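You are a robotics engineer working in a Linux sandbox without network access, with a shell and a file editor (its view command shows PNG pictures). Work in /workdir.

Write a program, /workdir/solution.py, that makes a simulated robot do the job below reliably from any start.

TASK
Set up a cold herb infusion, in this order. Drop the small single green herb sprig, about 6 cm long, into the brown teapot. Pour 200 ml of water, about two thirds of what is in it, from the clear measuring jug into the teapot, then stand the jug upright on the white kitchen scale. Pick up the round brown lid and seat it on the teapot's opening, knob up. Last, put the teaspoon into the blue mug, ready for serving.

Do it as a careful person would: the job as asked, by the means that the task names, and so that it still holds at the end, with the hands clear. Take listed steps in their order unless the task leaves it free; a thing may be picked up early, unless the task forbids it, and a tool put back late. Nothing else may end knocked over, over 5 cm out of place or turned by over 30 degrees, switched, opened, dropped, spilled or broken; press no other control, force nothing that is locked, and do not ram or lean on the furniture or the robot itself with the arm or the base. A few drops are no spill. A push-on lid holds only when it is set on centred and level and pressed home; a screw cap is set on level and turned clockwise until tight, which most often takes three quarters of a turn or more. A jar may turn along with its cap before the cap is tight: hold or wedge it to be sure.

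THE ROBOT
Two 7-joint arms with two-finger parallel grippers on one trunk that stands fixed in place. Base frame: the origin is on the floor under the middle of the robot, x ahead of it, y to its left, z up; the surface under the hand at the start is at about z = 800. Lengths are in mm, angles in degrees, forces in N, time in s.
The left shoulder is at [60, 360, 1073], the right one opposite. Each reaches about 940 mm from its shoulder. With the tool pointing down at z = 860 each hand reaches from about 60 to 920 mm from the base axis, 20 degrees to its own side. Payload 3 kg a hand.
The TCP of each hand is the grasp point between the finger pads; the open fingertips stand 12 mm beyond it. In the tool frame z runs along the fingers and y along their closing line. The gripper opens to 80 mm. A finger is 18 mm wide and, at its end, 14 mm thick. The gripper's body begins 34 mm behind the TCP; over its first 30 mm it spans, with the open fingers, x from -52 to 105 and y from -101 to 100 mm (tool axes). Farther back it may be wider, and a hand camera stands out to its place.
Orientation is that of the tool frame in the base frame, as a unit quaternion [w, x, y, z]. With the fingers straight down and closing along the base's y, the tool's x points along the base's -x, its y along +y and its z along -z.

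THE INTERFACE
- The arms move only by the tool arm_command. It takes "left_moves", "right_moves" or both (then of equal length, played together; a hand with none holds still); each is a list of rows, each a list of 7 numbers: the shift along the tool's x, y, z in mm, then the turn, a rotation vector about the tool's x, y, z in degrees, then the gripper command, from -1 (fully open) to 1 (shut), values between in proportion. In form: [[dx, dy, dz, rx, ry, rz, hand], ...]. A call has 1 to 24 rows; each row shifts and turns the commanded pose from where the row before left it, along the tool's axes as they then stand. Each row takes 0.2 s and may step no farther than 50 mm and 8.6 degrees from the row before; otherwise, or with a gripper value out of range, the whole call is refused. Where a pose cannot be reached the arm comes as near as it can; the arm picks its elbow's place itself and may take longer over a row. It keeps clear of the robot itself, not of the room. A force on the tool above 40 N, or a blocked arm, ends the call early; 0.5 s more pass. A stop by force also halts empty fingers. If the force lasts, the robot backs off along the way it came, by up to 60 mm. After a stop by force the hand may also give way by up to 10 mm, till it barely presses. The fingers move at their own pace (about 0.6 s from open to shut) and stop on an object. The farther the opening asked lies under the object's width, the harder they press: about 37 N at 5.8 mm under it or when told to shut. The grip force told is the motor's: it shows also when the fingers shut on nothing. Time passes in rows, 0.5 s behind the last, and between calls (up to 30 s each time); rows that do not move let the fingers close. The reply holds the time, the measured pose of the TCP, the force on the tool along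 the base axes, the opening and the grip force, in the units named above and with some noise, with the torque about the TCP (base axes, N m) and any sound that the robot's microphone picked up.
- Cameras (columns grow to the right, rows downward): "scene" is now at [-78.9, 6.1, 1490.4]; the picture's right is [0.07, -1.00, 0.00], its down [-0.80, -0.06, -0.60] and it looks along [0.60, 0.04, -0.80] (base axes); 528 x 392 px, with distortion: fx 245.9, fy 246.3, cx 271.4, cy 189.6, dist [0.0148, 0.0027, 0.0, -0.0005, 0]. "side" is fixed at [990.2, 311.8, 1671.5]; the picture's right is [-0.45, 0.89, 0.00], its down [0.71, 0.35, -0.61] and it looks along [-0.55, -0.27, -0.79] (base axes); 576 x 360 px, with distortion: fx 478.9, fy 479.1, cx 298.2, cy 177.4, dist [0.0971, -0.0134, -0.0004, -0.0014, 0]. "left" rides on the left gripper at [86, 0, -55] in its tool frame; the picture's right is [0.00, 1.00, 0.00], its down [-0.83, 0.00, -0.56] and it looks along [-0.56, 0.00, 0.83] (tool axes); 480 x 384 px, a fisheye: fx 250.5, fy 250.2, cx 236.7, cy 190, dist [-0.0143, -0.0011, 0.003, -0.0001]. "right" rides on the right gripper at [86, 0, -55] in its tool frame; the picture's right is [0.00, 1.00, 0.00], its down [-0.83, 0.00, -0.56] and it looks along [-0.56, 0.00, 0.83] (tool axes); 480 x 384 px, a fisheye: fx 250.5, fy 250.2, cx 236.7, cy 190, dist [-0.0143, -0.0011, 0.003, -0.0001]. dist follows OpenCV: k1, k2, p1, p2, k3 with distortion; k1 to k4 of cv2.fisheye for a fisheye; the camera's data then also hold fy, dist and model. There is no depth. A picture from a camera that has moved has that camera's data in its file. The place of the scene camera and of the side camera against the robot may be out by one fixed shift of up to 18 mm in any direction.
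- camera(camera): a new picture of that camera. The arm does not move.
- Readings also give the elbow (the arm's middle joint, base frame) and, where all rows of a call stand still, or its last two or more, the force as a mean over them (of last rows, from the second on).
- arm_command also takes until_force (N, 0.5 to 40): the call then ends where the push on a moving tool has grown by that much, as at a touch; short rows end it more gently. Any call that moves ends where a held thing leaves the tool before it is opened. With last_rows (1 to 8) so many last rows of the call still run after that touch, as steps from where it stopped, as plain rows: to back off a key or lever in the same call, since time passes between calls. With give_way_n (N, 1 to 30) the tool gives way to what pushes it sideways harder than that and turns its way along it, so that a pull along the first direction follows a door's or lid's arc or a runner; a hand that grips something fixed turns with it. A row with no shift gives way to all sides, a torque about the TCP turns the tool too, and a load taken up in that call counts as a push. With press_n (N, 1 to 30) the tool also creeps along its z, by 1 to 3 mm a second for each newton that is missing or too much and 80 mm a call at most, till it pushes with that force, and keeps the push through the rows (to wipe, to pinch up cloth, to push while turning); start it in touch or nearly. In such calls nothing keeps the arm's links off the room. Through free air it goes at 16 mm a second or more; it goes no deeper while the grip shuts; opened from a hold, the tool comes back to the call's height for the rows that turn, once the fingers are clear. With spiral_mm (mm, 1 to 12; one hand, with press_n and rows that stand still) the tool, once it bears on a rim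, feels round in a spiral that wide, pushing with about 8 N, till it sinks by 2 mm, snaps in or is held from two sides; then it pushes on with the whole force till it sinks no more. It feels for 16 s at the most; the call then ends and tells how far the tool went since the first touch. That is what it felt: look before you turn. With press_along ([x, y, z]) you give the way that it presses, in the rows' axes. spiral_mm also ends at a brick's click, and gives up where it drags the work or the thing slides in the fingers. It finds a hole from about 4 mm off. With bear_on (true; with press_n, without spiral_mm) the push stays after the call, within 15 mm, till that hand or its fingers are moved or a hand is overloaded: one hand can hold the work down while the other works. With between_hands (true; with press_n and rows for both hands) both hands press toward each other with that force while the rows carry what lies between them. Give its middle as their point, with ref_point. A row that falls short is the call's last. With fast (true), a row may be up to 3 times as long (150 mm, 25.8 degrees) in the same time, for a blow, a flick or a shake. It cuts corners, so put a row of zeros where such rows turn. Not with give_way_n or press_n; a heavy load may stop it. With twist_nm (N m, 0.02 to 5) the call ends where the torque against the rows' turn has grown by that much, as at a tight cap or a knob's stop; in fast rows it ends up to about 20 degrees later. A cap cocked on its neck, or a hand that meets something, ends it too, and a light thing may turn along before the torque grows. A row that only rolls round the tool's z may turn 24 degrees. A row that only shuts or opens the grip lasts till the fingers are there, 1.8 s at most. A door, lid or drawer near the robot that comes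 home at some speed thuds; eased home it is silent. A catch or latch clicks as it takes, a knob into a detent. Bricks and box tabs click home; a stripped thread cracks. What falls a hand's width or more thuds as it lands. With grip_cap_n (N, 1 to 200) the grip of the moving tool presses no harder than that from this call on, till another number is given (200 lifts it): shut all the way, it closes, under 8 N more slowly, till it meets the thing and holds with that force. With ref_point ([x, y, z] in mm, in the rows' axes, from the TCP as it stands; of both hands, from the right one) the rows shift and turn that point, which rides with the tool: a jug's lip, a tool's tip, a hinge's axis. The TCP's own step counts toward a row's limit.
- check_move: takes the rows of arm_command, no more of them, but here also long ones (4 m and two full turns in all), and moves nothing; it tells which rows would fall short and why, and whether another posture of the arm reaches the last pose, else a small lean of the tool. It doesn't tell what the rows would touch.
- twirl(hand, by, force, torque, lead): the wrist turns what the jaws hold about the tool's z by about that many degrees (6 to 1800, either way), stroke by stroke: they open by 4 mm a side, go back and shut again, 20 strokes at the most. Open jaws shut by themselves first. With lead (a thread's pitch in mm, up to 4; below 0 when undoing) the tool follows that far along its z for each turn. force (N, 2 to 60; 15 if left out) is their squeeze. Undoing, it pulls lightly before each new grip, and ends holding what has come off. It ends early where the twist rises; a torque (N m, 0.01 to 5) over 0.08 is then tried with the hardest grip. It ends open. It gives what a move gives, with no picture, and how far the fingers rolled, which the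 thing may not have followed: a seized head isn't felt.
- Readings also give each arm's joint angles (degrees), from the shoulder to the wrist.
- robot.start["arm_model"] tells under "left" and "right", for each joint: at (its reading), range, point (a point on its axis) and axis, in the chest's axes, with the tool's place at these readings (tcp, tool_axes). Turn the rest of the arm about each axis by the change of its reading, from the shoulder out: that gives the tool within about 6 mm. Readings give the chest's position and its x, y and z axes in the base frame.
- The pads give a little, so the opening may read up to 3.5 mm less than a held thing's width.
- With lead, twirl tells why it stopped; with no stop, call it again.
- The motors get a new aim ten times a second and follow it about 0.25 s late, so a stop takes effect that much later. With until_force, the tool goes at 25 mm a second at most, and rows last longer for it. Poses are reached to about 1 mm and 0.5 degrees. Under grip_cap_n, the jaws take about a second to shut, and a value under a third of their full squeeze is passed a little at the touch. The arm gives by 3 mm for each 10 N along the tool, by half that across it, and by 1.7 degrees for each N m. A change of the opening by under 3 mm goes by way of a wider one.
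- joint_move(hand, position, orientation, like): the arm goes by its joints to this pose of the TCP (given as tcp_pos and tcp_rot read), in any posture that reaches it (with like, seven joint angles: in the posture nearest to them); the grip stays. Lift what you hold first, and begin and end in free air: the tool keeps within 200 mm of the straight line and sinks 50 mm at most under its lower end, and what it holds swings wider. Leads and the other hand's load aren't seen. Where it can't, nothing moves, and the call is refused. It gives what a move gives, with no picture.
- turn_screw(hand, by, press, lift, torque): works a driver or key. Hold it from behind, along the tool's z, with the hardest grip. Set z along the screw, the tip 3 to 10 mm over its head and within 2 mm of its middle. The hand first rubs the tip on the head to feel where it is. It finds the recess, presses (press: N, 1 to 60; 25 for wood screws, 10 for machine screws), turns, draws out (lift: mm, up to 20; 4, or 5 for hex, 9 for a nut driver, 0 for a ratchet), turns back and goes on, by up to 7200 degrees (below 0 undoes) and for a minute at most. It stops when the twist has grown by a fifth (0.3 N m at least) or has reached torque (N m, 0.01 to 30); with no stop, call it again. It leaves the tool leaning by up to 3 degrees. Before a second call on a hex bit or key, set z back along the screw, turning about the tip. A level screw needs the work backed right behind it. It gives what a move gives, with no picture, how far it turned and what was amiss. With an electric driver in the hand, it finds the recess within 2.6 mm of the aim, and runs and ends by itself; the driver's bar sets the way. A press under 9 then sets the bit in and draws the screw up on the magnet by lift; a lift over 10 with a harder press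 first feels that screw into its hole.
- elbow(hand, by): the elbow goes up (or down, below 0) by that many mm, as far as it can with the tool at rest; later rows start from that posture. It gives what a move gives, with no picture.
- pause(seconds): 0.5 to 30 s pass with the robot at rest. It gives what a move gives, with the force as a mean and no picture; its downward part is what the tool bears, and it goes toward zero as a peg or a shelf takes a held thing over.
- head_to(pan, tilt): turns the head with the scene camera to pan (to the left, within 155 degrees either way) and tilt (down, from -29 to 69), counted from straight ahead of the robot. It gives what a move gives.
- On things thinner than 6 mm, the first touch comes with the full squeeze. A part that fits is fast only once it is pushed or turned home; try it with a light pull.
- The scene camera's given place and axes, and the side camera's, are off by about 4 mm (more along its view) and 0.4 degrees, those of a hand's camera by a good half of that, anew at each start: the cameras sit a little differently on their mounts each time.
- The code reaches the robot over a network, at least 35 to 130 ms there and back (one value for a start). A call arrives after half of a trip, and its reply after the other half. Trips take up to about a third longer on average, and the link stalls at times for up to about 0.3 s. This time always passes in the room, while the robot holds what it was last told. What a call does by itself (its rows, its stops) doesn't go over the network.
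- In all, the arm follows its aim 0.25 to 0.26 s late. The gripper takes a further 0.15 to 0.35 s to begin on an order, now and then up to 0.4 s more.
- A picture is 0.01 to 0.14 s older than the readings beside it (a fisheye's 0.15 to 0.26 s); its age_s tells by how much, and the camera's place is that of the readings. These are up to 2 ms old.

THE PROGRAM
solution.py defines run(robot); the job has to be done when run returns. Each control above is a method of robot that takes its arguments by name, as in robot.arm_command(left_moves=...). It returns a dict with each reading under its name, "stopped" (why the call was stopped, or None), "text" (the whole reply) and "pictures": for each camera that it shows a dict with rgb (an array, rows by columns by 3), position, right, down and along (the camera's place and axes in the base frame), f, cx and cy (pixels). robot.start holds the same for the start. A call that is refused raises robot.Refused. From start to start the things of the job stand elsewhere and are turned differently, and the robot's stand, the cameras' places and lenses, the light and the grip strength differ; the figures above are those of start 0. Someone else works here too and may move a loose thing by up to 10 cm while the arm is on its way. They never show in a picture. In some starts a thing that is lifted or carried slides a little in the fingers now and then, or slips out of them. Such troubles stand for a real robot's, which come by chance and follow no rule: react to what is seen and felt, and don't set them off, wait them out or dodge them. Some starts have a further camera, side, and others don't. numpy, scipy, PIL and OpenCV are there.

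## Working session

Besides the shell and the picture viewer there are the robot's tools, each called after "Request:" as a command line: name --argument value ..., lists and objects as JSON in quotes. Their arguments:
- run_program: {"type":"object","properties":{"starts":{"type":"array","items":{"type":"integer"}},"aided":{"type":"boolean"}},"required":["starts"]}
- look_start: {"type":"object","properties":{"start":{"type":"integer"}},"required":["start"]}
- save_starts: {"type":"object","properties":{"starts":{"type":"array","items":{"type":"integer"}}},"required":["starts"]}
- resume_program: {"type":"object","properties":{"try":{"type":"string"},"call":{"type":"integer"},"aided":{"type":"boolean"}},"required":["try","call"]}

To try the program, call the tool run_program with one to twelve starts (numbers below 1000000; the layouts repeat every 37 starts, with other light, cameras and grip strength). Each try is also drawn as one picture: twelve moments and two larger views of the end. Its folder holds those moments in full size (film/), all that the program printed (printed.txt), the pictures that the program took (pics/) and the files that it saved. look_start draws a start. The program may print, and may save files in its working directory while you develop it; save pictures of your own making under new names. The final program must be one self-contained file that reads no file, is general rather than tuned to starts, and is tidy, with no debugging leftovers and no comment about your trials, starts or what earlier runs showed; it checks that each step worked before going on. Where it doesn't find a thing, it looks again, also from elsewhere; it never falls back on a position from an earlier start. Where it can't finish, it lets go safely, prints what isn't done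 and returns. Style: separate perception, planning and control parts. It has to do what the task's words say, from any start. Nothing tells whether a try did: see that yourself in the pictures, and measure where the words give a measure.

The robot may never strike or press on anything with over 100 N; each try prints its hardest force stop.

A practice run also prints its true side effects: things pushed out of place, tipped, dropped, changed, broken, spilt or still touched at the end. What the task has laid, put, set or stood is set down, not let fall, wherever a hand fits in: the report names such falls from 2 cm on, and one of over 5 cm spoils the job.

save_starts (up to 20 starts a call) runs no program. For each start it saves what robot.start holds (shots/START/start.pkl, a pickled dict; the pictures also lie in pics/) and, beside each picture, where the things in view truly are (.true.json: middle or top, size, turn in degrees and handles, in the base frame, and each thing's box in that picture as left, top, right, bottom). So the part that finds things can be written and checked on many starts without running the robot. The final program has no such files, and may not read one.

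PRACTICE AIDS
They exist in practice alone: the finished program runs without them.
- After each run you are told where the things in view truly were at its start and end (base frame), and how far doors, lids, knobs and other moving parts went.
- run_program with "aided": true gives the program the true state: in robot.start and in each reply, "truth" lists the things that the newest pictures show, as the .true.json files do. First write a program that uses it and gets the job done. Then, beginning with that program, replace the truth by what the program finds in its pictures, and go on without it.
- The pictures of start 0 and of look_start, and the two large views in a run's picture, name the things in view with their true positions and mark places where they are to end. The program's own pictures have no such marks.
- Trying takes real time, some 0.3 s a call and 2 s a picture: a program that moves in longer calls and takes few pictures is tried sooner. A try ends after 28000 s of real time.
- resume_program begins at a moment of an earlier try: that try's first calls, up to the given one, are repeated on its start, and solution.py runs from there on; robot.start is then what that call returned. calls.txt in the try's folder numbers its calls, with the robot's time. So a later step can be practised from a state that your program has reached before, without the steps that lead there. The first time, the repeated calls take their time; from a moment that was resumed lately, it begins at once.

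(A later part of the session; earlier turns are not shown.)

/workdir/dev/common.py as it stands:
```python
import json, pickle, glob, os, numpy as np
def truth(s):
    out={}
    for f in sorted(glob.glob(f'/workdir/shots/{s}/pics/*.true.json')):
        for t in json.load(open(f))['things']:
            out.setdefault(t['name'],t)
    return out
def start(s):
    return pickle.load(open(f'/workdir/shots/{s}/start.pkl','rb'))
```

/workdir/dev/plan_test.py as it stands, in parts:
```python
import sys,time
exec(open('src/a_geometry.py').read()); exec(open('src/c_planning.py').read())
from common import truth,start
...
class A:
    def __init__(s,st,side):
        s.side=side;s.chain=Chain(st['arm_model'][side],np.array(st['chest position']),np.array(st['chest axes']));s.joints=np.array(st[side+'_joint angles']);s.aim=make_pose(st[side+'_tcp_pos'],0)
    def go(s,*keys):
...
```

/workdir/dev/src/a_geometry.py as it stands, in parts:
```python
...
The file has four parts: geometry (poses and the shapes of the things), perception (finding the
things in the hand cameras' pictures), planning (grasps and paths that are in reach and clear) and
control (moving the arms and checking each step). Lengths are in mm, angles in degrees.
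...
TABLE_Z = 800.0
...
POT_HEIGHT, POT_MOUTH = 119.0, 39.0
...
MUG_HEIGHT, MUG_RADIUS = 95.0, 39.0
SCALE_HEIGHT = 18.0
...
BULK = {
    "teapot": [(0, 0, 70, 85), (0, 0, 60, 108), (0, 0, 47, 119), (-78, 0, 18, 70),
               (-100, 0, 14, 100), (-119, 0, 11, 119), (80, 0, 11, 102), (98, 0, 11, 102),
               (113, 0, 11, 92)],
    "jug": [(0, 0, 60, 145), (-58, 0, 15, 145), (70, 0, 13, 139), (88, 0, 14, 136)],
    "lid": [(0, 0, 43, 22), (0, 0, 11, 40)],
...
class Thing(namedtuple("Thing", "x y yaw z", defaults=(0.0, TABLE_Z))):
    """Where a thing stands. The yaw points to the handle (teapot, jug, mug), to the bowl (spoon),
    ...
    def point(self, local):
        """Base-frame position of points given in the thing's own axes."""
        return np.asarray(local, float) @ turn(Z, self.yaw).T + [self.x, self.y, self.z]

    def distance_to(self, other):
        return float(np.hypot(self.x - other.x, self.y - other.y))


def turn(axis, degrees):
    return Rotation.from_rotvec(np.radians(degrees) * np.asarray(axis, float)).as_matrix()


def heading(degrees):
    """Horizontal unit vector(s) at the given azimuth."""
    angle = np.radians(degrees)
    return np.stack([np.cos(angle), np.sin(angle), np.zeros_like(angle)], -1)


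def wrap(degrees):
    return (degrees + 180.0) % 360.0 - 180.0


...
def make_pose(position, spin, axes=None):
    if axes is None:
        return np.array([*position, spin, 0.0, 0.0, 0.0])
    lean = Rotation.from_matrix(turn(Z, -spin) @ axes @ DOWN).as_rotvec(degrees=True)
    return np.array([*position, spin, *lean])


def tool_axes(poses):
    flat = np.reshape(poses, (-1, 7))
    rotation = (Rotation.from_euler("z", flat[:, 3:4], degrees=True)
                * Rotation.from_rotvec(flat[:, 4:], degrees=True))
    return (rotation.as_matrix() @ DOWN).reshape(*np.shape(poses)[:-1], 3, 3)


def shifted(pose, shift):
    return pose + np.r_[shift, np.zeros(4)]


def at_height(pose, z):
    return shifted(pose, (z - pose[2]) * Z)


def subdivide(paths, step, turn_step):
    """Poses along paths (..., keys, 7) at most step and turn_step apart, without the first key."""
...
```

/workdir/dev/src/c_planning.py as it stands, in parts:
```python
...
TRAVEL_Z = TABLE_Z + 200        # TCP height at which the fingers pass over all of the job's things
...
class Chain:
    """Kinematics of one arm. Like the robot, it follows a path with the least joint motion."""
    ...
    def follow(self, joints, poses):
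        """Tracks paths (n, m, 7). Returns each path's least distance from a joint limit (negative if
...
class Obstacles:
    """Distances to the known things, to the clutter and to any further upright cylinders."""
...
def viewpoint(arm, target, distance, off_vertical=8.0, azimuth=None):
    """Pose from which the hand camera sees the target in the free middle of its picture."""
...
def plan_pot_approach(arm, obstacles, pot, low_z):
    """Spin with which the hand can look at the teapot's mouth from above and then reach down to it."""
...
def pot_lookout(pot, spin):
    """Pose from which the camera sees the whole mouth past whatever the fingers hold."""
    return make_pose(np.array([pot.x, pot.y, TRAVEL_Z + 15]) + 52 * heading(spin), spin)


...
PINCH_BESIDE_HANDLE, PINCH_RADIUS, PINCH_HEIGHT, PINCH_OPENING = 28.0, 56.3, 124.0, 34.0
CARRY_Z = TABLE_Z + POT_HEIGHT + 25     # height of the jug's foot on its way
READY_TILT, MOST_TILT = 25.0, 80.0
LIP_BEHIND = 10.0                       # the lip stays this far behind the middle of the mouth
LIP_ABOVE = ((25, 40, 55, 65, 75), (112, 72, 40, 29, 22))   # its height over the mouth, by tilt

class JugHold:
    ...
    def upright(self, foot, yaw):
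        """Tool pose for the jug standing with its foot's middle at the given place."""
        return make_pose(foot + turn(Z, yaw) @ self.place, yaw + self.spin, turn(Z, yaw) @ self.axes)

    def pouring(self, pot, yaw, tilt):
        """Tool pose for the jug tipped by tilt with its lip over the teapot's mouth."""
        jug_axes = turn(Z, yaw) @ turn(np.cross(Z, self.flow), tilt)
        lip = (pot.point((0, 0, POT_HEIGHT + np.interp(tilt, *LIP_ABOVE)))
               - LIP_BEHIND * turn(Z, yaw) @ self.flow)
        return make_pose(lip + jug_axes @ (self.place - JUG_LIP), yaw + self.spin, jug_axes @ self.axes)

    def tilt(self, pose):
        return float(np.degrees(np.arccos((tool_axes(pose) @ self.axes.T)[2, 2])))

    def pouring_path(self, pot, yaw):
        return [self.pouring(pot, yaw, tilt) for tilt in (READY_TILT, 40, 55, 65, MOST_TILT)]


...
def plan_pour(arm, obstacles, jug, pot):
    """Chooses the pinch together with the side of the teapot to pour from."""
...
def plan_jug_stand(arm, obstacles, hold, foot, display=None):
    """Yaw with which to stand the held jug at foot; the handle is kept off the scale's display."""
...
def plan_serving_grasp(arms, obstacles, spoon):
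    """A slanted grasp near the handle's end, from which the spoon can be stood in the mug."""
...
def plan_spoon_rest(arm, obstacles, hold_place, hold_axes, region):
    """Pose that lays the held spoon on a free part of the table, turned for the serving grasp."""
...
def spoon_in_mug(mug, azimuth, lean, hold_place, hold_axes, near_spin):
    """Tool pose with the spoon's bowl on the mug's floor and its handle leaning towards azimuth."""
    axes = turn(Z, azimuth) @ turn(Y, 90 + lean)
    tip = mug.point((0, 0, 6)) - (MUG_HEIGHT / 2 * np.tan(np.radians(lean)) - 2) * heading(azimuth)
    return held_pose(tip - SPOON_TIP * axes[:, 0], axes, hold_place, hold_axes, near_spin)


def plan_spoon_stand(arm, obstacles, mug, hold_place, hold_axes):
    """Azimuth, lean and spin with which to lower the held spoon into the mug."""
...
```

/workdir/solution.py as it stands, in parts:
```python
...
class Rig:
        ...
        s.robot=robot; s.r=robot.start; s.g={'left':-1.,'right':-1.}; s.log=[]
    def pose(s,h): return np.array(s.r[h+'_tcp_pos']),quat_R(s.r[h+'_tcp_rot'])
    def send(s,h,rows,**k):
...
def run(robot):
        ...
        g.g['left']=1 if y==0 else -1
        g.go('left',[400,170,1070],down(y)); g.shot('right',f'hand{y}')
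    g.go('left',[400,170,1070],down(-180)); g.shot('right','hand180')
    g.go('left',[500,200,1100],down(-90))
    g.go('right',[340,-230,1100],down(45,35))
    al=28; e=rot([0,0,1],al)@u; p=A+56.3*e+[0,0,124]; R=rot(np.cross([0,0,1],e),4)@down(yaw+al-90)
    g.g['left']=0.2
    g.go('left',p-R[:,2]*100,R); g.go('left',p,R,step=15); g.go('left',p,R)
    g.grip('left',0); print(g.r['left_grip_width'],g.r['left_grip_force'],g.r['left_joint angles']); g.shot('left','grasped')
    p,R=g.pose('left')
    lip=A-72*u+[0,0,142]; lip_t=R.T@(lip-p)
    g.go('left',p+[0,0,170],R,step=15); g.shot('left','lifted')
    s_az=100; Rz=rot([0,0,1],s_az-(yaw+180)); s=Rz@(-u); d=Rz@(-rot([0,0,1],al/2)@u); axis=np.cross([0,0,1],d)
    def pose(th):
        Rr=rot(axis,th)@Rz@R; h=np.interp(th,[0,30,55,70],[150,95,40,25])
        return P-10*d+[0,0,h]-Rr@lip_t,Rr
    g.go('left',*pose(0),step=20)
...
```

```bash
cd /workdir/dev/src && python3 - <<'EOF'
s=open('c_planning.py').read()
s=s.replace('''READY_TILT, MOST_TILT = 25.0, 80.0''','''POUR_TILTS = (0.0, 20.0, 40.0, 55.0, 65.0, 80.0)''')
s=s.replace('''LIP_ABOVE = ((25, 40, 55, 65, 75), (112, 72, 40, 29, 22))   # its height over the mouth, by tilt''','''LIP_ABOVE = (167.0, 128.0, 76.0, 42.0, 29.0, 19.0)          # its height over the mouth at those tilts''')
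s=s.replace("np.interp(tilt, *LIP_ABOVE)","np.interp(tilt, POUR_TILTS, LIP_ABOVE)")
s=s.replace("for tilt in (READY_TILT, 40, 55, 65, MOST_TILT)]","for tilt in POUR_TILTS]")
open('c_planning.py','w').write(s)
EOF
cat > d_control.py <<'EOF'
# ======================================================================================
# Control
# ======================================================================================

WATER_IN_JUG, WATER_WANTED, JUG_GRAMS = 300.0, 200.0, 160.0
HOME_Z = TABLE_Z + 370
SURVEY_SPOTS = ((470, 400), (610, 170))         # where the cameras look down from, each on its own side
SECOND_SPOTS = ((400, 160), (620, 380))
ATTEMPTS = 5


class Setback(Exception):
    """A step did not go as planned, and may be tried again."""


class GiveUp(Exception):
    """The job cannot be finished."""


class Arm:
    """One arm with its gripper and camera. aim is the pose that it was last told to take."""

    def __init__(self, robot, side):
        self.robot, self.side = robot, side
        self.sign = 1 if side == "left" else -1
        self.reading = start = robot.start
        self.chain = Chain(start["arm_model"][side], np.array(start["chest position"]), np.array(start["chest axes"]))
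        self.aim = np.zeros(7)
        self.aim = self.measured()
        self.grip = 1 - self.opening / 40
        self.home = self.survey_pose(SURVEY_SPOTS[0])
        self.home_joints = self.chain.follow(self.joints, subdivide(np.array([[self.aim, self.home]]), 30, 10))[2][0]

    @property
    def joints(self):
        return np.array(self.reading[self.side + "_joint angles"])

    @property
    def opening(self):
        return self.reading[self.side + "_grip_width"]

    def measured(self):
        w, x, y, z = self.reading[self.side + "_tcp_rot"]
        axes = Rotation.from_quat([x, y, z, w]).as_matrix()
        spin = self.aim[3] + wrap(np.degrees(np.arctan2(axes[0, 1] - axes[1, 0], axes[1, 1] - axes[0, 0])) * -1 - self.aim[3])
        return make_pose(self.reading[self.side + "_tcp_pos"], spin, axes)

    def survey_pose(self, spot):
        return viewpoint(self, np.array([spot[0], self.sign * spot[1], TABLE_Z]), 440, 4, azimuth=0)

    def _play(self, poses, **options):
        """Sends the poses as rows. Returns why the robot stopped early, or None."""
        for first in range(0, len(poses), 24):
            part = np.vstack([self.aim, poses[first:first + 24]])
            axes = tool_axes(part)
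            back = axes[:-1].swapaxes(1, 2)
            shifts = (back @ np.diff(part[:, :3], axis=0)[..., None])[..., 0]
            turns = Rotation.from_matrix(back @ axes[1:]).as_rotvec(degrees=True)
            rows = np.column_stack([shifts, turns, np.full(len(shifts), np.clip(self.grip, -1, 1))])
            self.reading = self.robot.arm_command(**{self.side + "_moves": rows.tolist()}, **options)
            self.aim = part[-1]
            if self.reading["stopped"]:
                self.aim = part[np.argmin(np.linalg.norm(part[:, :3] - self.measured()[:3], axis=1))]
                self.aim = self.measured()
                return self.reading["stopped"]
        return None

    def move(self, *keys, step=40.0, turn_step=8.0, **options):
        """Goes through the key poses, and checks that it got there."""
        stopped = self._play(subdivide(np.array([self.aim, *keys]), step, turn_step), **options)
        if stopped:
            raise Setback(f"the {self.side} arm {stopped}")
        if np.linalg.norm(self.measured()[:3] - self.aim[:3]) > 8:
            raise Setback(f"the {self.side} arm did not reach its pose")

    def lower(self, pose):
        """A slow move that gives up at any touch."""
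        self.move(pose, step=10, until_force=6)

    def touch(self, pose, force=4.0, step=2.0):
        """Creeps towards the pose until the hand feels a touch. Tells whether it did."""
        stopped = self._play(subdivide(np.array([self.aim, pose]), step, 2), until_force=force)
        if stopped and "left the tool" in stopped:
            raise Setback(f"the {self.side} arm {stopped}")
        return stopped is not None

    def preset(self, opening):
        """Lets the fingers go to this opening during the next move."""
        self.grip = 1 - opening / 40

    def open(self, opening):
        self.preset(opening)
        self._play([self.aim] * 3)

    def shut(self, **options):
        self.preset(0)
        self._play([self.aim], **options)
        self._play([self.aim] * 2)
        return self.opening

    def wait(self, seconds):
        self.reading = self.robot.pause(seconds=seconds)

    def rise(self, z=TRAVEL_Z, step=25.0):
        if self.aim[2] < z:
            self.move(at_height(self.aim, z), step=step)

    def go_home(self):
        """Up out of the way and back to the first posture, which also clears any drift of the elbow."""
        if np.allclose(self.aim, self.home):
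            return
        if self.aim[2] < TRAVEL_Z + 110:
            self._play(subdivide(np.array([self.aim, at_height(self.aim, TRAVEL_Z + 110)]), 35, 8))
        x, y, z, w = Rotation.from_matrix(tool_axes(self.home)).as_quat()
        try:
            self.reading = self.robot.joint_move(hand=self.side, position=self.home[:3].tolist(),
                                                 orientation=[w, x, y, z], like=self.home_joints.tolist())
            self.aim = self.home
        except self.robot.Refused:
            self.move(self.home)

    def picture(self):
        """A picture from the hand camera; a short wait first, since pictures lag behind the readings."""
        return Picture(self.robot.camera(camera=self.side)["pictures"][self.side], self.measured(), self.opening)


class Job:
    def __init__(self, robot):
        self.left, self.right = self.arms = Arm(robot, "left"), Arm(robot, "right")
        self.things = {}        # what stands free on the table, by name
        self.clutter = None
        self.placed = set()     # what has been put where it belongs
        self.water_poured = 0.0

    # ---- Looking ---------------------------------------------------------------------

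    def survey(self, needed):
        """Finds the things and the clutter from above; looks from elsewhere if one is missing."""
        pictures = []
        for spots in (SURVEY_SPOTS, SECOND_SPOTS):
            for arm in self.arms:
                arm.go_home()
            for arm in self.arms:
                for spot in spots:
                    arm.move(arm.survey_pose(spot))
                    pictures.append(arm.picture())
                arm.move(arm.home)
            self.things = find_things(pictures, [name for name in BULK if name not in self.placed])
            self.clutter = Clutter(pictures, self.things)
            missing = [name for name in needed if name not in self.things]
            if not missing:
                return
        raise GiveUp("cannot find the " + " or the ".join(missing))

    def look(self, arm, name):
        """Measures a thing from where the hand is now. Returns how far it was from where it was thought."""
        seen = measure(name, arm.picture(), self.things[name])
        if seen is None:
            raise Setback(f"the {name} is no longer where it was")
        moved, self.things[name] = seen.distance_to(self.things[name]), seen
        return moved

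    def obstacles(self, *without):
        return Obstacles(self.things, self.clutter, without)

    # ---- Picking things off the table ------------------------------------------------

    def reach_for(self, name, planner, arms):
        """Brings an open hand to 20 mm above its grasp, looking again at each stage on the way."""
        grasp = planner(arms, self.obstacles(name), self.things[name])
        if grasp is None or grasp.clearance < 0:
            raise Setback(f"there is no room to grasp the {name}")
        arm = grasp.arm
        arm.preset(grasp.opening)
        arm.move(viewpoint(arm, self.things[name].point((0, 0, 0)), 290, azimuth=np.clip(grasp.pose[3], -200, 200)))
        self.look(arm, name)
        grasp = planner([arm], self.obstacles(name), self.things[name])
        if grasp is None or grasp.clearance < 0:
            raise Setback(f"there is no room to grasp the {name}")
        planned_for = self.things[name]
        arm.preset(grasp.opening)
        arm.move(at_height(grasp.pose, TRAVEL_Z + 20), at_height(grasp.pose, TRAVEL_Z - 20))
        arm.lower(shifted(grasp.pose, 60 * Z))
        if self.look(arm, name) > 10:
            raise Setback(f"the {name} has been moved")
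        pose = shifted(grasp.pose, self.things[name].point((0, 0, 0)) - planned_for.point((0, 0, 0)))
        arm.lower(shifted(pose, 6 * Z))
        return arm, pose

    @staticmethod
    def grasp_on_table(arm, pose):
        """Feels for the table, so that the fingertips close just above it."""
        if arm.touch(shifted(pose, -4 * Z), force=3, step=1):
            arm.move(shifted(arm.aim, 0.8 * Z))
        return arm.shut()

    def over_pot(self, arm, low_z):
        """Carries what the hand holds to the teapot and measures its mouth. Returns the hand's spin."""
        spin = plan_pot_approach(arm, self.obstacles("teapot"), self.things["teapot"], low_z)
        if spin is None:
            raise Setback("the teapot is out of reach")
        for _ in range(3):
            arm.move(pot_lookout(self.things["teapot"], spin), step=30)
            if self.look(arm, "teapot") < 8:
                break
        return spin

    # ---- The steps -------------------------------------------------------------------

    def drop_sprig(self):
        arm, pose = self.reach_for("sprig", plan_sprig_grasp, self.arms)
        print("sprig width", self.grasp_on_table(arm, pose), arm.aim[2])
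        del self.things["sprig"]
        arm.rise(TRAVEL_Z + 15)
        arm.picture()
        print("sprig width", arm.opening)
        release_z = TABLE_Z + POT_HEIGHT - 4
        spin = self.over_pot(arm, release_z)
        pot = self.things["teapot"]
        arm.move(make_pose((pot.x, pot.y, release_z + 35), spin), step=25)
        arm.touch(make_pose((pot.x, pot.y, release_z), spin), step=5)
        arm.open(26)
        arm.rise()
        arm.move(pot_lookout(pot, spin))
        arm.picture()
        self.placed.add("sprig")
        arm.go_home()

    def take_jug(self):
        arm = self.left
        arm.preset(PINCH_OPENING)
        arm.move(viewpoint(arm, self.things["jug"].point((0, 0, 100)), 255))
        self.look(arm, "jug")
        plan = plan_pour(arm, self.obstacles("jug"), self.things["jug"], self.things["teapot"])
        print("pour plan", plan.hold.side, plan.hold.facing, np.round(plan[1:]))
        if plan is None:
            raise Setback("there is no way to pour from where the jug stands")
        grasp = plan.hold.upright(self.things["jug"].point((0, 0, 0)), plan.grasp_yaw)
        arm.move(at_height(grasp, TRAVEL_Z + 60), shifted(grasp, 50 * Z))
        if self.look(arm, "jug") > 10:
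            raise Setback("the jug has been moved")
        jug = self.things["jug"]
        arm.move(plan.hold.upright(jug.point((0, 0, 0)), plan.grasp_yaw + wrap(jug.yaw - plan.grasp_yaw)), step=5, until_force=4)
        self.look(arm, "jug")
        print("jug width", arm.shut(), arm.reading["left_grip_force"])
        del self.things["jug"]
        arm.move(shifted(arm.aim, 15 * Z), step=5)
        arm.picture()
        arm.move(shifted(arm.aim, (CARRY_Z - jug.z - 15) * Z), step=15)
        return plan

    def pour_water(self):
        arm = self.left
        plan = self.take_jug()
        hold, yaw = plan.hold, plan.pour_yaw
        arm.move(hold.pouring(self.things["teapot"], yaw, 0), step=18, turn_step=6)
        self.look(arm, "teapot")
        pot = self.things["teapot"]
        final = FINAL_TILT
        arm.move(*[hold.pouring(pot, yaw, tilt) for tilt in (0, 20, 40, 52)], step=15, turn_step=3)
        arm.robot.camera(camera="scene")
        arm.move(*[hold.pouring(pot, yaw, tilt) for tilt in (55, 65, final)], turn_step=0.5)
        arm.wait(4)
        print("tilt", final, hold.tilt(arm.measured()), arm.opening)
        arm.move(*[hold.pouring(pot, yaw, tilt) for tilt in (65, 55, 40, 20, 0)], step=15, turn_step=3)
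        scale = self.things["scale"]
        foot = scale.point((22, 0, SCALE_HEIGHT))
        yaw = plan_jug_stand(arm, self.obstacles("scale"), hold, foot, scale.yaw + 180)
        arm.move(hold.upright(np.r_[foot[:2], CARRY_Z], yaw), step=18, turn_step=6)
        self.look(arm, "scale")
        arm.move(hold.upright(foot + 25 * Z, yaw), step=15)
        print("stand", arm.touch(hold.upright(foot - 6 * Z, yaw), step=2.5), arm.aim[2] - hold.upright(foot, yaw)[2])
        arm.open(PINCH_OPENING)
        arm.rise(TRAVEL_Z + 40)
        self.things["jug"] = Thing(foot[0], foot[1], yaw, foot[2])
        arm.move(viewpoint(arm, scale.point((-84, 0, SCALE_HEIGHT)), 250, azimuth=scale.yaw))
        arm.picture()
        arm.go_home()

    def seat_lid(self):
        arm, pose = self.reach_for("lid", plan_lid_grasp, self.arms)
        arm.lower(pose)
        print("lid width", arm.shut())
        del self.things["lid"]
        arm.move(shifted(arm.aim, 40 * Z), step=10)
        arm.picture()
        arm.rise(TRAVEL_Z + 15)
        seat_z = pose[2] + POT_HEIGHT - 10
        spin = self.over_pot(arm, seat_z)
        pot = self.things["teapot"]
        arm.move(make_pose((pot.x, pot.y, seat_z + 25), spin), step=25)
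        print("lid touch", arm.touch(make_pose((pot.x, pot.y, seat_z - 10), spin), force=6), arm.aim[2] - pose[2], arm.opening)
        arm.open(44)
        arm.rise()
        arm.move(pot_lookout(pot, spin))
        arm.picture()
        self.placed.add("lid")
        arm.go_home()

    def take_spoon(self, planner):
        arm, pose = self.reach_for("spoon", planner, [self.right])
        print("spoon width", self.grasp_on_table(arm, pose), arm.aim[2] - pose[2])
        spoon = self.things.pop("spoon")
        back = turn(Z, -spoon.yaw)
        hold = back @ (arm.measured()[:3] - spoon.point((0, 0, 0))), back @ tool_axes(arm.aim)
        arm.move(shifted(arm.aim, 40 * Z), step=10)
        arm.picture()
        print("spoon width", arm.opening)
        arm.rise()
        return arm, hold

    def shift_spoon(self):
        arm, hold = self.take_spoon(plan_shifting_grasp)
        rest = plan_spoon_rest(arm, self.obstacles(), *hold, (440, 660, -380, -60))
        arm.move(at_height(rest, TRAVEL_Z))
        arm.lower(shifted(rest, 8 * Z))
        arm.touch(shifted(rest, -4 * Z), force=3)
        arm.open(44)
        axes = tool_axes(rest) @ hold[1].T
        self.things["spoon"] = Thing(*(rest[:3] - axes @ hold[0])[:2], np.degrees(np.arctan2(axes[1, 0], axes[0, 0])))
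        arm.rise()
        arm.go_home()

    def serve_spoon(self):
        grasp = plan_serving_grasp([self.right], self.obstacles("spoon"), self.things["spoon"])
        if grasp is None or grasp.clearance < 9:
            print("shifting the spoon")
            self.shift_spoon()
        arm, hold = self.take_spoon(plan_serving_grasp)
        azimuth, lean, spin = plan_spoon_stand(arm, self.obstacles(), self.things["mug"], *hold)
        arm.move(viewpoint(arm, self.things["mug"].point((0, 0, MUG_HEIGHT)), 260, azimuth=spin))
        self.look(arm, "mug")
        low = spoon_in_mug(self.things["mug"], azimuth, lean, *hold, spin)
        arm.move(shifted(low, (MUG_HEIGHT + 50) * Z), shifted(low, (MUG_HEIGHT + 15) * Z), step=25)
        arm.picture()
        arm.lower(shifted(low, 15 * Z))
        print("spoon touch", arm.touch(shifted(low, -6 * Z), force=2.5), arm.aim[2] - low[2], (azimuth, lean, spin))
        arm.open(34)
        arm.move(shifted(arm.aim, -40 * tool_axes(arm.aim)[:, 2]), step=12)
        arm.rise(TRAVEL_Z + 40)
        arm.move(viewpoint(arm, self.things["mug"].point((0, 0, MUG_HEIGHT)), 260, azimuth=spin))
        arm.picture()
        self.placed.add("spoon")
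        arm.go_home()


def run(robot):
    job = Job(robot)
    job.survey(BULK)
    for step in (job.drop_sprig, job.pour_water, job.seat_lid, job.serve_spoon):
        try:
            step()
        except Setback as why:
            print("SETBACK", why)
            for arm in job.arms:
                arm.picture()
            return
EOF
cd .. && cat > aided_stub.py <<'EOF'
FINAL_TILT=74
class Picture:
    def __init__(s,d,pose,opening): pass
TRUE={}
def _things():
    def th(n,off=0,dy=0,key='centre'):
        x=TRUE[n];p=np.array(x[key][:2])+off*heading(x['yaw']+dy)[:2];return Thing(p[0],p[1],x['yaw']+dy)
    return dict(teapot=th('teapot',3.5),jug=th('measuring jug',-14.5),lid=th('teapot lid'),mug=th('mug',-19),scale=th('kitchen scale pan',-18,90,'top'),sprig=th('marjoram sprig'),spoon=th('teaspoon'))
def find_things(pictures,names): return {k:v for k,v in _things().items() if k in names}
def measure(name,picture,near): return _things()[name]
class Clutter:
    def __init__(s,pictures,things):
        sc=things['scale'];o=np.array([sc.x-510,sc.y-350,0,0])
        s.c=np.array([(794,210,1050,36),(833,122,1051,36),(791,215,951,38),(815,115,956,50),(856,-25,1006,65),(760,370,937,105),(760,-300,846,45),(760,-390,840,40),(580,-520,840,45),(620,-525,840,45)])+o
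    def distance(s,P):
        d=np.full(P.shape[:-1],500,np.float32)
        for x,y,top,r in s.c: d=np.minimum(d,np.hypot(np.maximum(np.hypot(P[...,0]-x,P[...,1]-y)-r,0),np.maximum(P[...,2]-top,0)))
        return d
EOF
cat > logger.py <<'EOF'

# ---- development only: logs pictures and events
import pickle as _pickle, sys as _sys, builtins as _bi
_run = run
_lines = []
def print(*a, **k):
    _lines.append(' '.join(str(round(float(x),1)) if isinstance(x,(float,np.floating)) else str(x) for x in a))
_NAMES={'marjoram sprig':'sprig','teapot':'teapot','measuring jug':'jug','teapot lid':'lid','teaspoon':'spoon','mug':'mug','kitchen scale pan':'scale'}
class _Spy:
    def __init__(s, robot):
        s._r = robot; s.start = robot.start; s.Refused = robot.Refused; s.log = []; s.last = robot.start; s.n = 0; s.trace=[]
        s._note(robot.start,'start')
    def _note(s, r, name):
        if 'TRUE' not in globals(): globals()['TRUE']={}
        for t in r.get('truth') or []:
            if t['name'] in _NAMES: TRUE[t['name']] = t
        if 'time' in r:
            s.last = r
            s.trace.append((s.n,name,_sys._getframe(2).f_code.co_name,{k:v for k,v in r.items() if k not in('pictures','truth','arm_model','text')},{_NAMES[t['name']]:t for t in r.get('truth') or [] if t['name'] in _NAMES}))
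            for k in r:
                if 'sound' in k or 'hear' in k or 'micro' in k: print('  [%d] %s: %s'%(s.n,k,r[k]))
            if r.get('stopped') and 'as was asked' not in r['stopped']: print('  [%d] %s'%(s.n,r['stopped'][:90]))
    def __getattr__(s, name):
        f = getattr(s._r, name)
        def call(**k):
            s.n += 1
            r = f(**k); s._note(r,name)
            if name == 'camera':
                fr = _sys._getframe(1); tags = []
                while fr and len(tags) < 5:
                    tags.append(fr.f_code.co_name + (':'+fr.f_locals['name'] if isinstance(fr.f_locals.get('name'),str) else '')); fr = fr.f_back
                d = dict(r['pictures'][k['camera']]); d.update(cam=k['camera'], tags=tags, call=s.n, truth={_NAMES[n]:t for n,t in TRUE.items()}, seen=[_NAMES[t['name']] for t in r.get('truth') or [] if t['name'] in _NAMES],
                    read={a:b for a,b in s.last.items() if a not in('pictures','truth','text','arm_model')})
                s.log.append(d)
            return r
        return call
def run(robot):
    spy = _Spy(robot)
    try: _run(spy)
    finally:
        _pickle.dump(spy.log, open('log.pkl','wb')); _pickle.dump(spy.trace, open('trace.pkl','wb'))
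        open('out.txt','w').write('\n'.join(_lines)+'\n')
        _bi.print(' | '.join(l for l in _lines if not l.startswith('#'))[-900:])
EOF
cat > build.sh <<'EOF'
#!/bin/bash
cd /workdir/dev
case $1 in
 aided) cat src/a_geometry.py aided_stub.py src/c_planning.py src/d_control.py logger.py > ../solution.py;;
 dev) cat src/a_geometry.py src/b_perception.py src/c_planning.py src/d_control.py logger.py > ../solution.py;;
 final) cat src/a_geometry.py src/b_perception.py src/c_planning.py src/d_control.py > ../solution.py;;
esac
python3 -m py_compile ../solution.py && wc -l ../solution.py
EOF
chmod +x build.sh && ./build.sh aided
```

```text
917 ../solution.py
```

Request:
run_program --starts '[1,17]' --aided true

```text
start 1: the program ran to its end; ended at 62 s after 47 calls; force stops 0; side effects: spilled 8 ml or g; sprig marjoram was dropped, not set down; something was spilt; picture: runs/008_start1/film.png
truly, at the start (base frame, mm): marjoram sprig middle [450.0, 165.0, 806.0], turned 50.0 degrees; teapot middle [646.0, 0.0, 859.0], turned 0.0 degrees; measuring jug middle [625.0, 169.0, 872.0], turned 180.0 degrees; kitchen scale pan top [528.0, 400.0, 818.0], turned -90.0 degrees; teapot lid middle [414.0, -7.0, 820.0], turned 2.0 degrees; teaspoon middle [434.0, -205.0, 807.0], turned -84.0 degrees; mug middle [538.0, -278.0, 847.0], turned 53.0 degrees; lemon sign middle [794.0, 260.0, 928.0], turned -84.0 degrees; rose jar clasp middle [754.0, 162.0, 910.0], turned to 9.0 degrees (shut 184.0, open 9.0); rose sign middle [833.0, 173.0, 929.0], turned -90.0 degrees; bottle cap middle [753.0, 349.0, 913.0], turned 162.0 degrees; bottle cap middle [707.0, 405.0, 913.0], turned 3.0 degrees; bottle cap middle [747.0, 391.0, 894.0], turned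 108.0 degrees; dropper cap middle [795.0, 348.0, 875.0], turned 160.0 degrees; lemon jar middle [791.0, 265.0, 876.0], turned -90.0 degrees; dropper cap middle [705.0, 447.0, 875.0], turned -117.0 degrees
truly, at the end (base frame, mm): marjoram sprig middle [545.0, 323.0, 824.0], turned -27.0 degrees; teapot middle [646.0, 0.0, 859.0], turned 0.0 degrees; measuring jug middle [505.0, 95.0, 873.0], turned 129.0 degrees; kitchen scale pan top [528.0, 400.0, 818.0], turned -90.0 degrees; teapot lid middle [414.0, -7.0, 820.0], turned 2.0 degrees; teaspoon middle [434.0, -205.0, 807.0], turned -84.0 degrees; mug middle [538.0, -278.0, 847.0], turned 53.0 degrees; rose jar clasp middle [754.0, 162.0, 910.0], turned to 9.0 degrees (shut 184.0, open 9.0); lemon sign middle [794.0, 260.0, 928.0], turned -84.0 degrees; rose sign middle [833.0, 173.0, 929.0], turned -90.0 degrees; bottle cap middle [753.0, 349.0, 913.0], turned 162.0 degrees; rose jar middle [815.0, 165.0, 878.0], turned -90.0 degrees; lemon jar middle [791.0, 265.0, 876.0], turned -90.0 degrees; bottle cap middle [707.0, 405.0, 913.0], turned 3.0 degrees; dropper cap middle [795.0, 348.0, 875.0], turned 160.0 degrees; oil bottle middle [753.0, 349.0, 863.0], turned 162.0 degrees
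truly, parts that move: rose jar clasp turns from 184 (shut) to 9 (open) degrees: 9 at the start, 9 to 9 on the way, 9 at the end; kitchen scale tare button slides from 0 (shut) to 2 (open) mm: -0 at the start, -0 to -0 on the way, -0 at the end; chamomile jar clasp turns from 184 (shut) to 9 (open) degrees: 9 at the start, 9 to 9 on the way, 9 at the end; bottle drawer slides from 0 (shut) to 310 (open) mm: 0 at the start, 0 to 0 on the way, 0 at the end; rose jar lid turns from 0 (shut) to 221 (open) degrees: 221 at the start, 221 to 221 on the way, 221 at the end
sprig width 27.1 813.0 | sprig width 27.1 |   [35] heard: thud | pour plan 1 1 [-180. -154.   36.   29.] | jug width 4.3 20.8 |   [45] stopped in row 9 (left hand): the held thing left the tool; the commanded pose is now the  | SETBACK the left arm stopped in row 9 (left hand): the held thing left the tool; the commanded pose is now the measured one

start 17: the program ran to its end; ended at 214 s after 122 calls; force stops 0; side effects: sprig marjoram was dropped, not set down; picture: runs/008_start17/film.png
truly, at the start (base frame, mm): marjoram sprig middle [350.0, 164.0, 806.0], turned -158.0 degrees; teapot middle [596.0, 0.0, 859.0], turned 0.0 degrees; measuring jug middle [547.0, 193.0, 872.0], turned -29.0 degrees; kitchen scale pan top [478.0, 400.0, 818.0], turned -90.0 degrees; teapot lid middle [385.0, -66.0, 820.0], turned -55.0 degrees; teaspoon middle [450.0, -170.0, 807.0], turned 0.0 degrees; mug middle [412.0, -239.0, 847.0], turned -4.0 degrees; lemon sign middle [744.0, 260.0, 928.0], turned -84.0 degrees; bottle cap middle [703.0, 349.0, 913.0], turned 162.0 degrees; rose sign middle [783.0, 172.0, 929.0], turned -90.0 degrees; bottle cap middle [658.0, 405.0, 913.0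], turned 3.0 degrees; rose jar clasp middle [704.0, 162.0, 910.0], turned to 9.0 degrees (shut 184.0, open 9.0); bottle cap middle [697.0, 391.0, 894.0], turned 108.0 degrees; dropper cap middle [745.0, 348.0, 875.0], turned 160.0 degrees; bottle cap middle [772.0, 381.0, 913.0], turned 175.0 degrees; bottle cap middle [745.0, 409.0, 904.0], turned -161.0 degrees
truly, at the end (base frame, mm): marjoram sprig middle [510.0, -370.0, 806.0], turned -123.0 degrees; teapot middle [596.0, 0.0, 859.0], turned 0.0 degrees; measuring jug middle [488.0, 388.0, 890.0], turned -70.0 degrees; kitchen scale pan top [478.0, 400.0, 818.0], turned -90.0 degrees; teapot lid middle [600.0, -1.0, 929.0], turned -55.0 degrees; teaspoon middle [561.0, -199.0, 807.0], turned -90.0 degrees; mug middle [412.0, -239.0, 847.0], turned -4.0 degrees; ramekin middle [710.0, -250.0, 823.0], turned -90.0 degrees; bottle cap middle [658.0, 405.0, 913.0], turned 3.0 degrees; dropper cap middle [655.0, 447.0, 875.0], turned -117.0 degrees; dip dish middle [720.0, -380.0, 815.0], turned -90.0 degrees; bottle cap middle [703.0, 349.0, 913.0], turned 162.0 degrees; dropper cap middle [683.0, 472.0, 875.0], turned -134.0 degrees; dropper cap middle [695.0, 430.0, 875.0], turned 73.0 degrees; bottle cap middle [697.0, 391.0, 894.0], turned 108.0 degrees; calendula jar middle [806.0, 25.0, 903.0], turned -90.0 degrees
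truly, parts that move: rose jar clasp turns from 184 (shut) to 9 (open) degrees: 9 at the start, 9 to 9 on the way, 9 at the end; chamomile jar clasp turns from 184 (shut) to 9 (open) degrees: 9 at the start, 9 to 9 on the way, 9 at the end; rose jar lid turns from 0 (shut) to 221 (open) degrees: 221 at the start, 221 to 221 on the way, 221 at the end; kitchen scale tare button slides from 0 (shut) to 2 (open) mm: -0 at the start, -0 to -0 on the way, -0 at the end; bottle drawer slides from 0 (shut) to 310 (open) mm: 0 at the start, 0 to 0 on the way, 0 at the end; packing drawer slides from 0 (shut) to 310 (open) mm: 0 at the start, 0 to 0 on the way, 0 at the end
sprig width 27.2 813.0 | sprig width 27.2 | pour plan -1 1 [-29. -74.  33.  29.] | jug width 4.2 26.6 | tilt 74 73.9 4.2 | stand True 1.0 |   [66] heard: thud | lid width 19.2 | lid touch True 108.6 19.2 | shifting the spoon | spoon width 27.6 0.6 | spoon width 27.6 | spoon width 8.1 0.5 | spoon width 8.1 |   [120] stopped in row 6 (right hand): the held thing left the tool; the commanded pose is now the | SETBACK the right arm stopped in row 6 (right hand): the held thing left the tool; the commanded pose is now the measured one
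```

```bash
cd /workdir; ls; ls dev dev/src runs; wc dev/src/*
```

```text
__pycache__
dev
pics
runs
shots
solution.py
start0
dev:
aided_stub.py
build.sh
cam.py
common.py
kin0.py
lib0.py
logger.py
plan_test.py
sheet.py
src
v.png
v2.png

dev/src:
a_geometry.py
c_planning.py
d_control.py

runs:
003_start0
004_start0
005_start0
006_start13
006_start50
007_start50
008_start1
008_start17
  113   632  4603 dev/src/a_geometry.py
  386  2471 20043 dev/src/c_planning.py
  357  1506 16048 dev/src/d_control.py
  856  4609 40694 total
```

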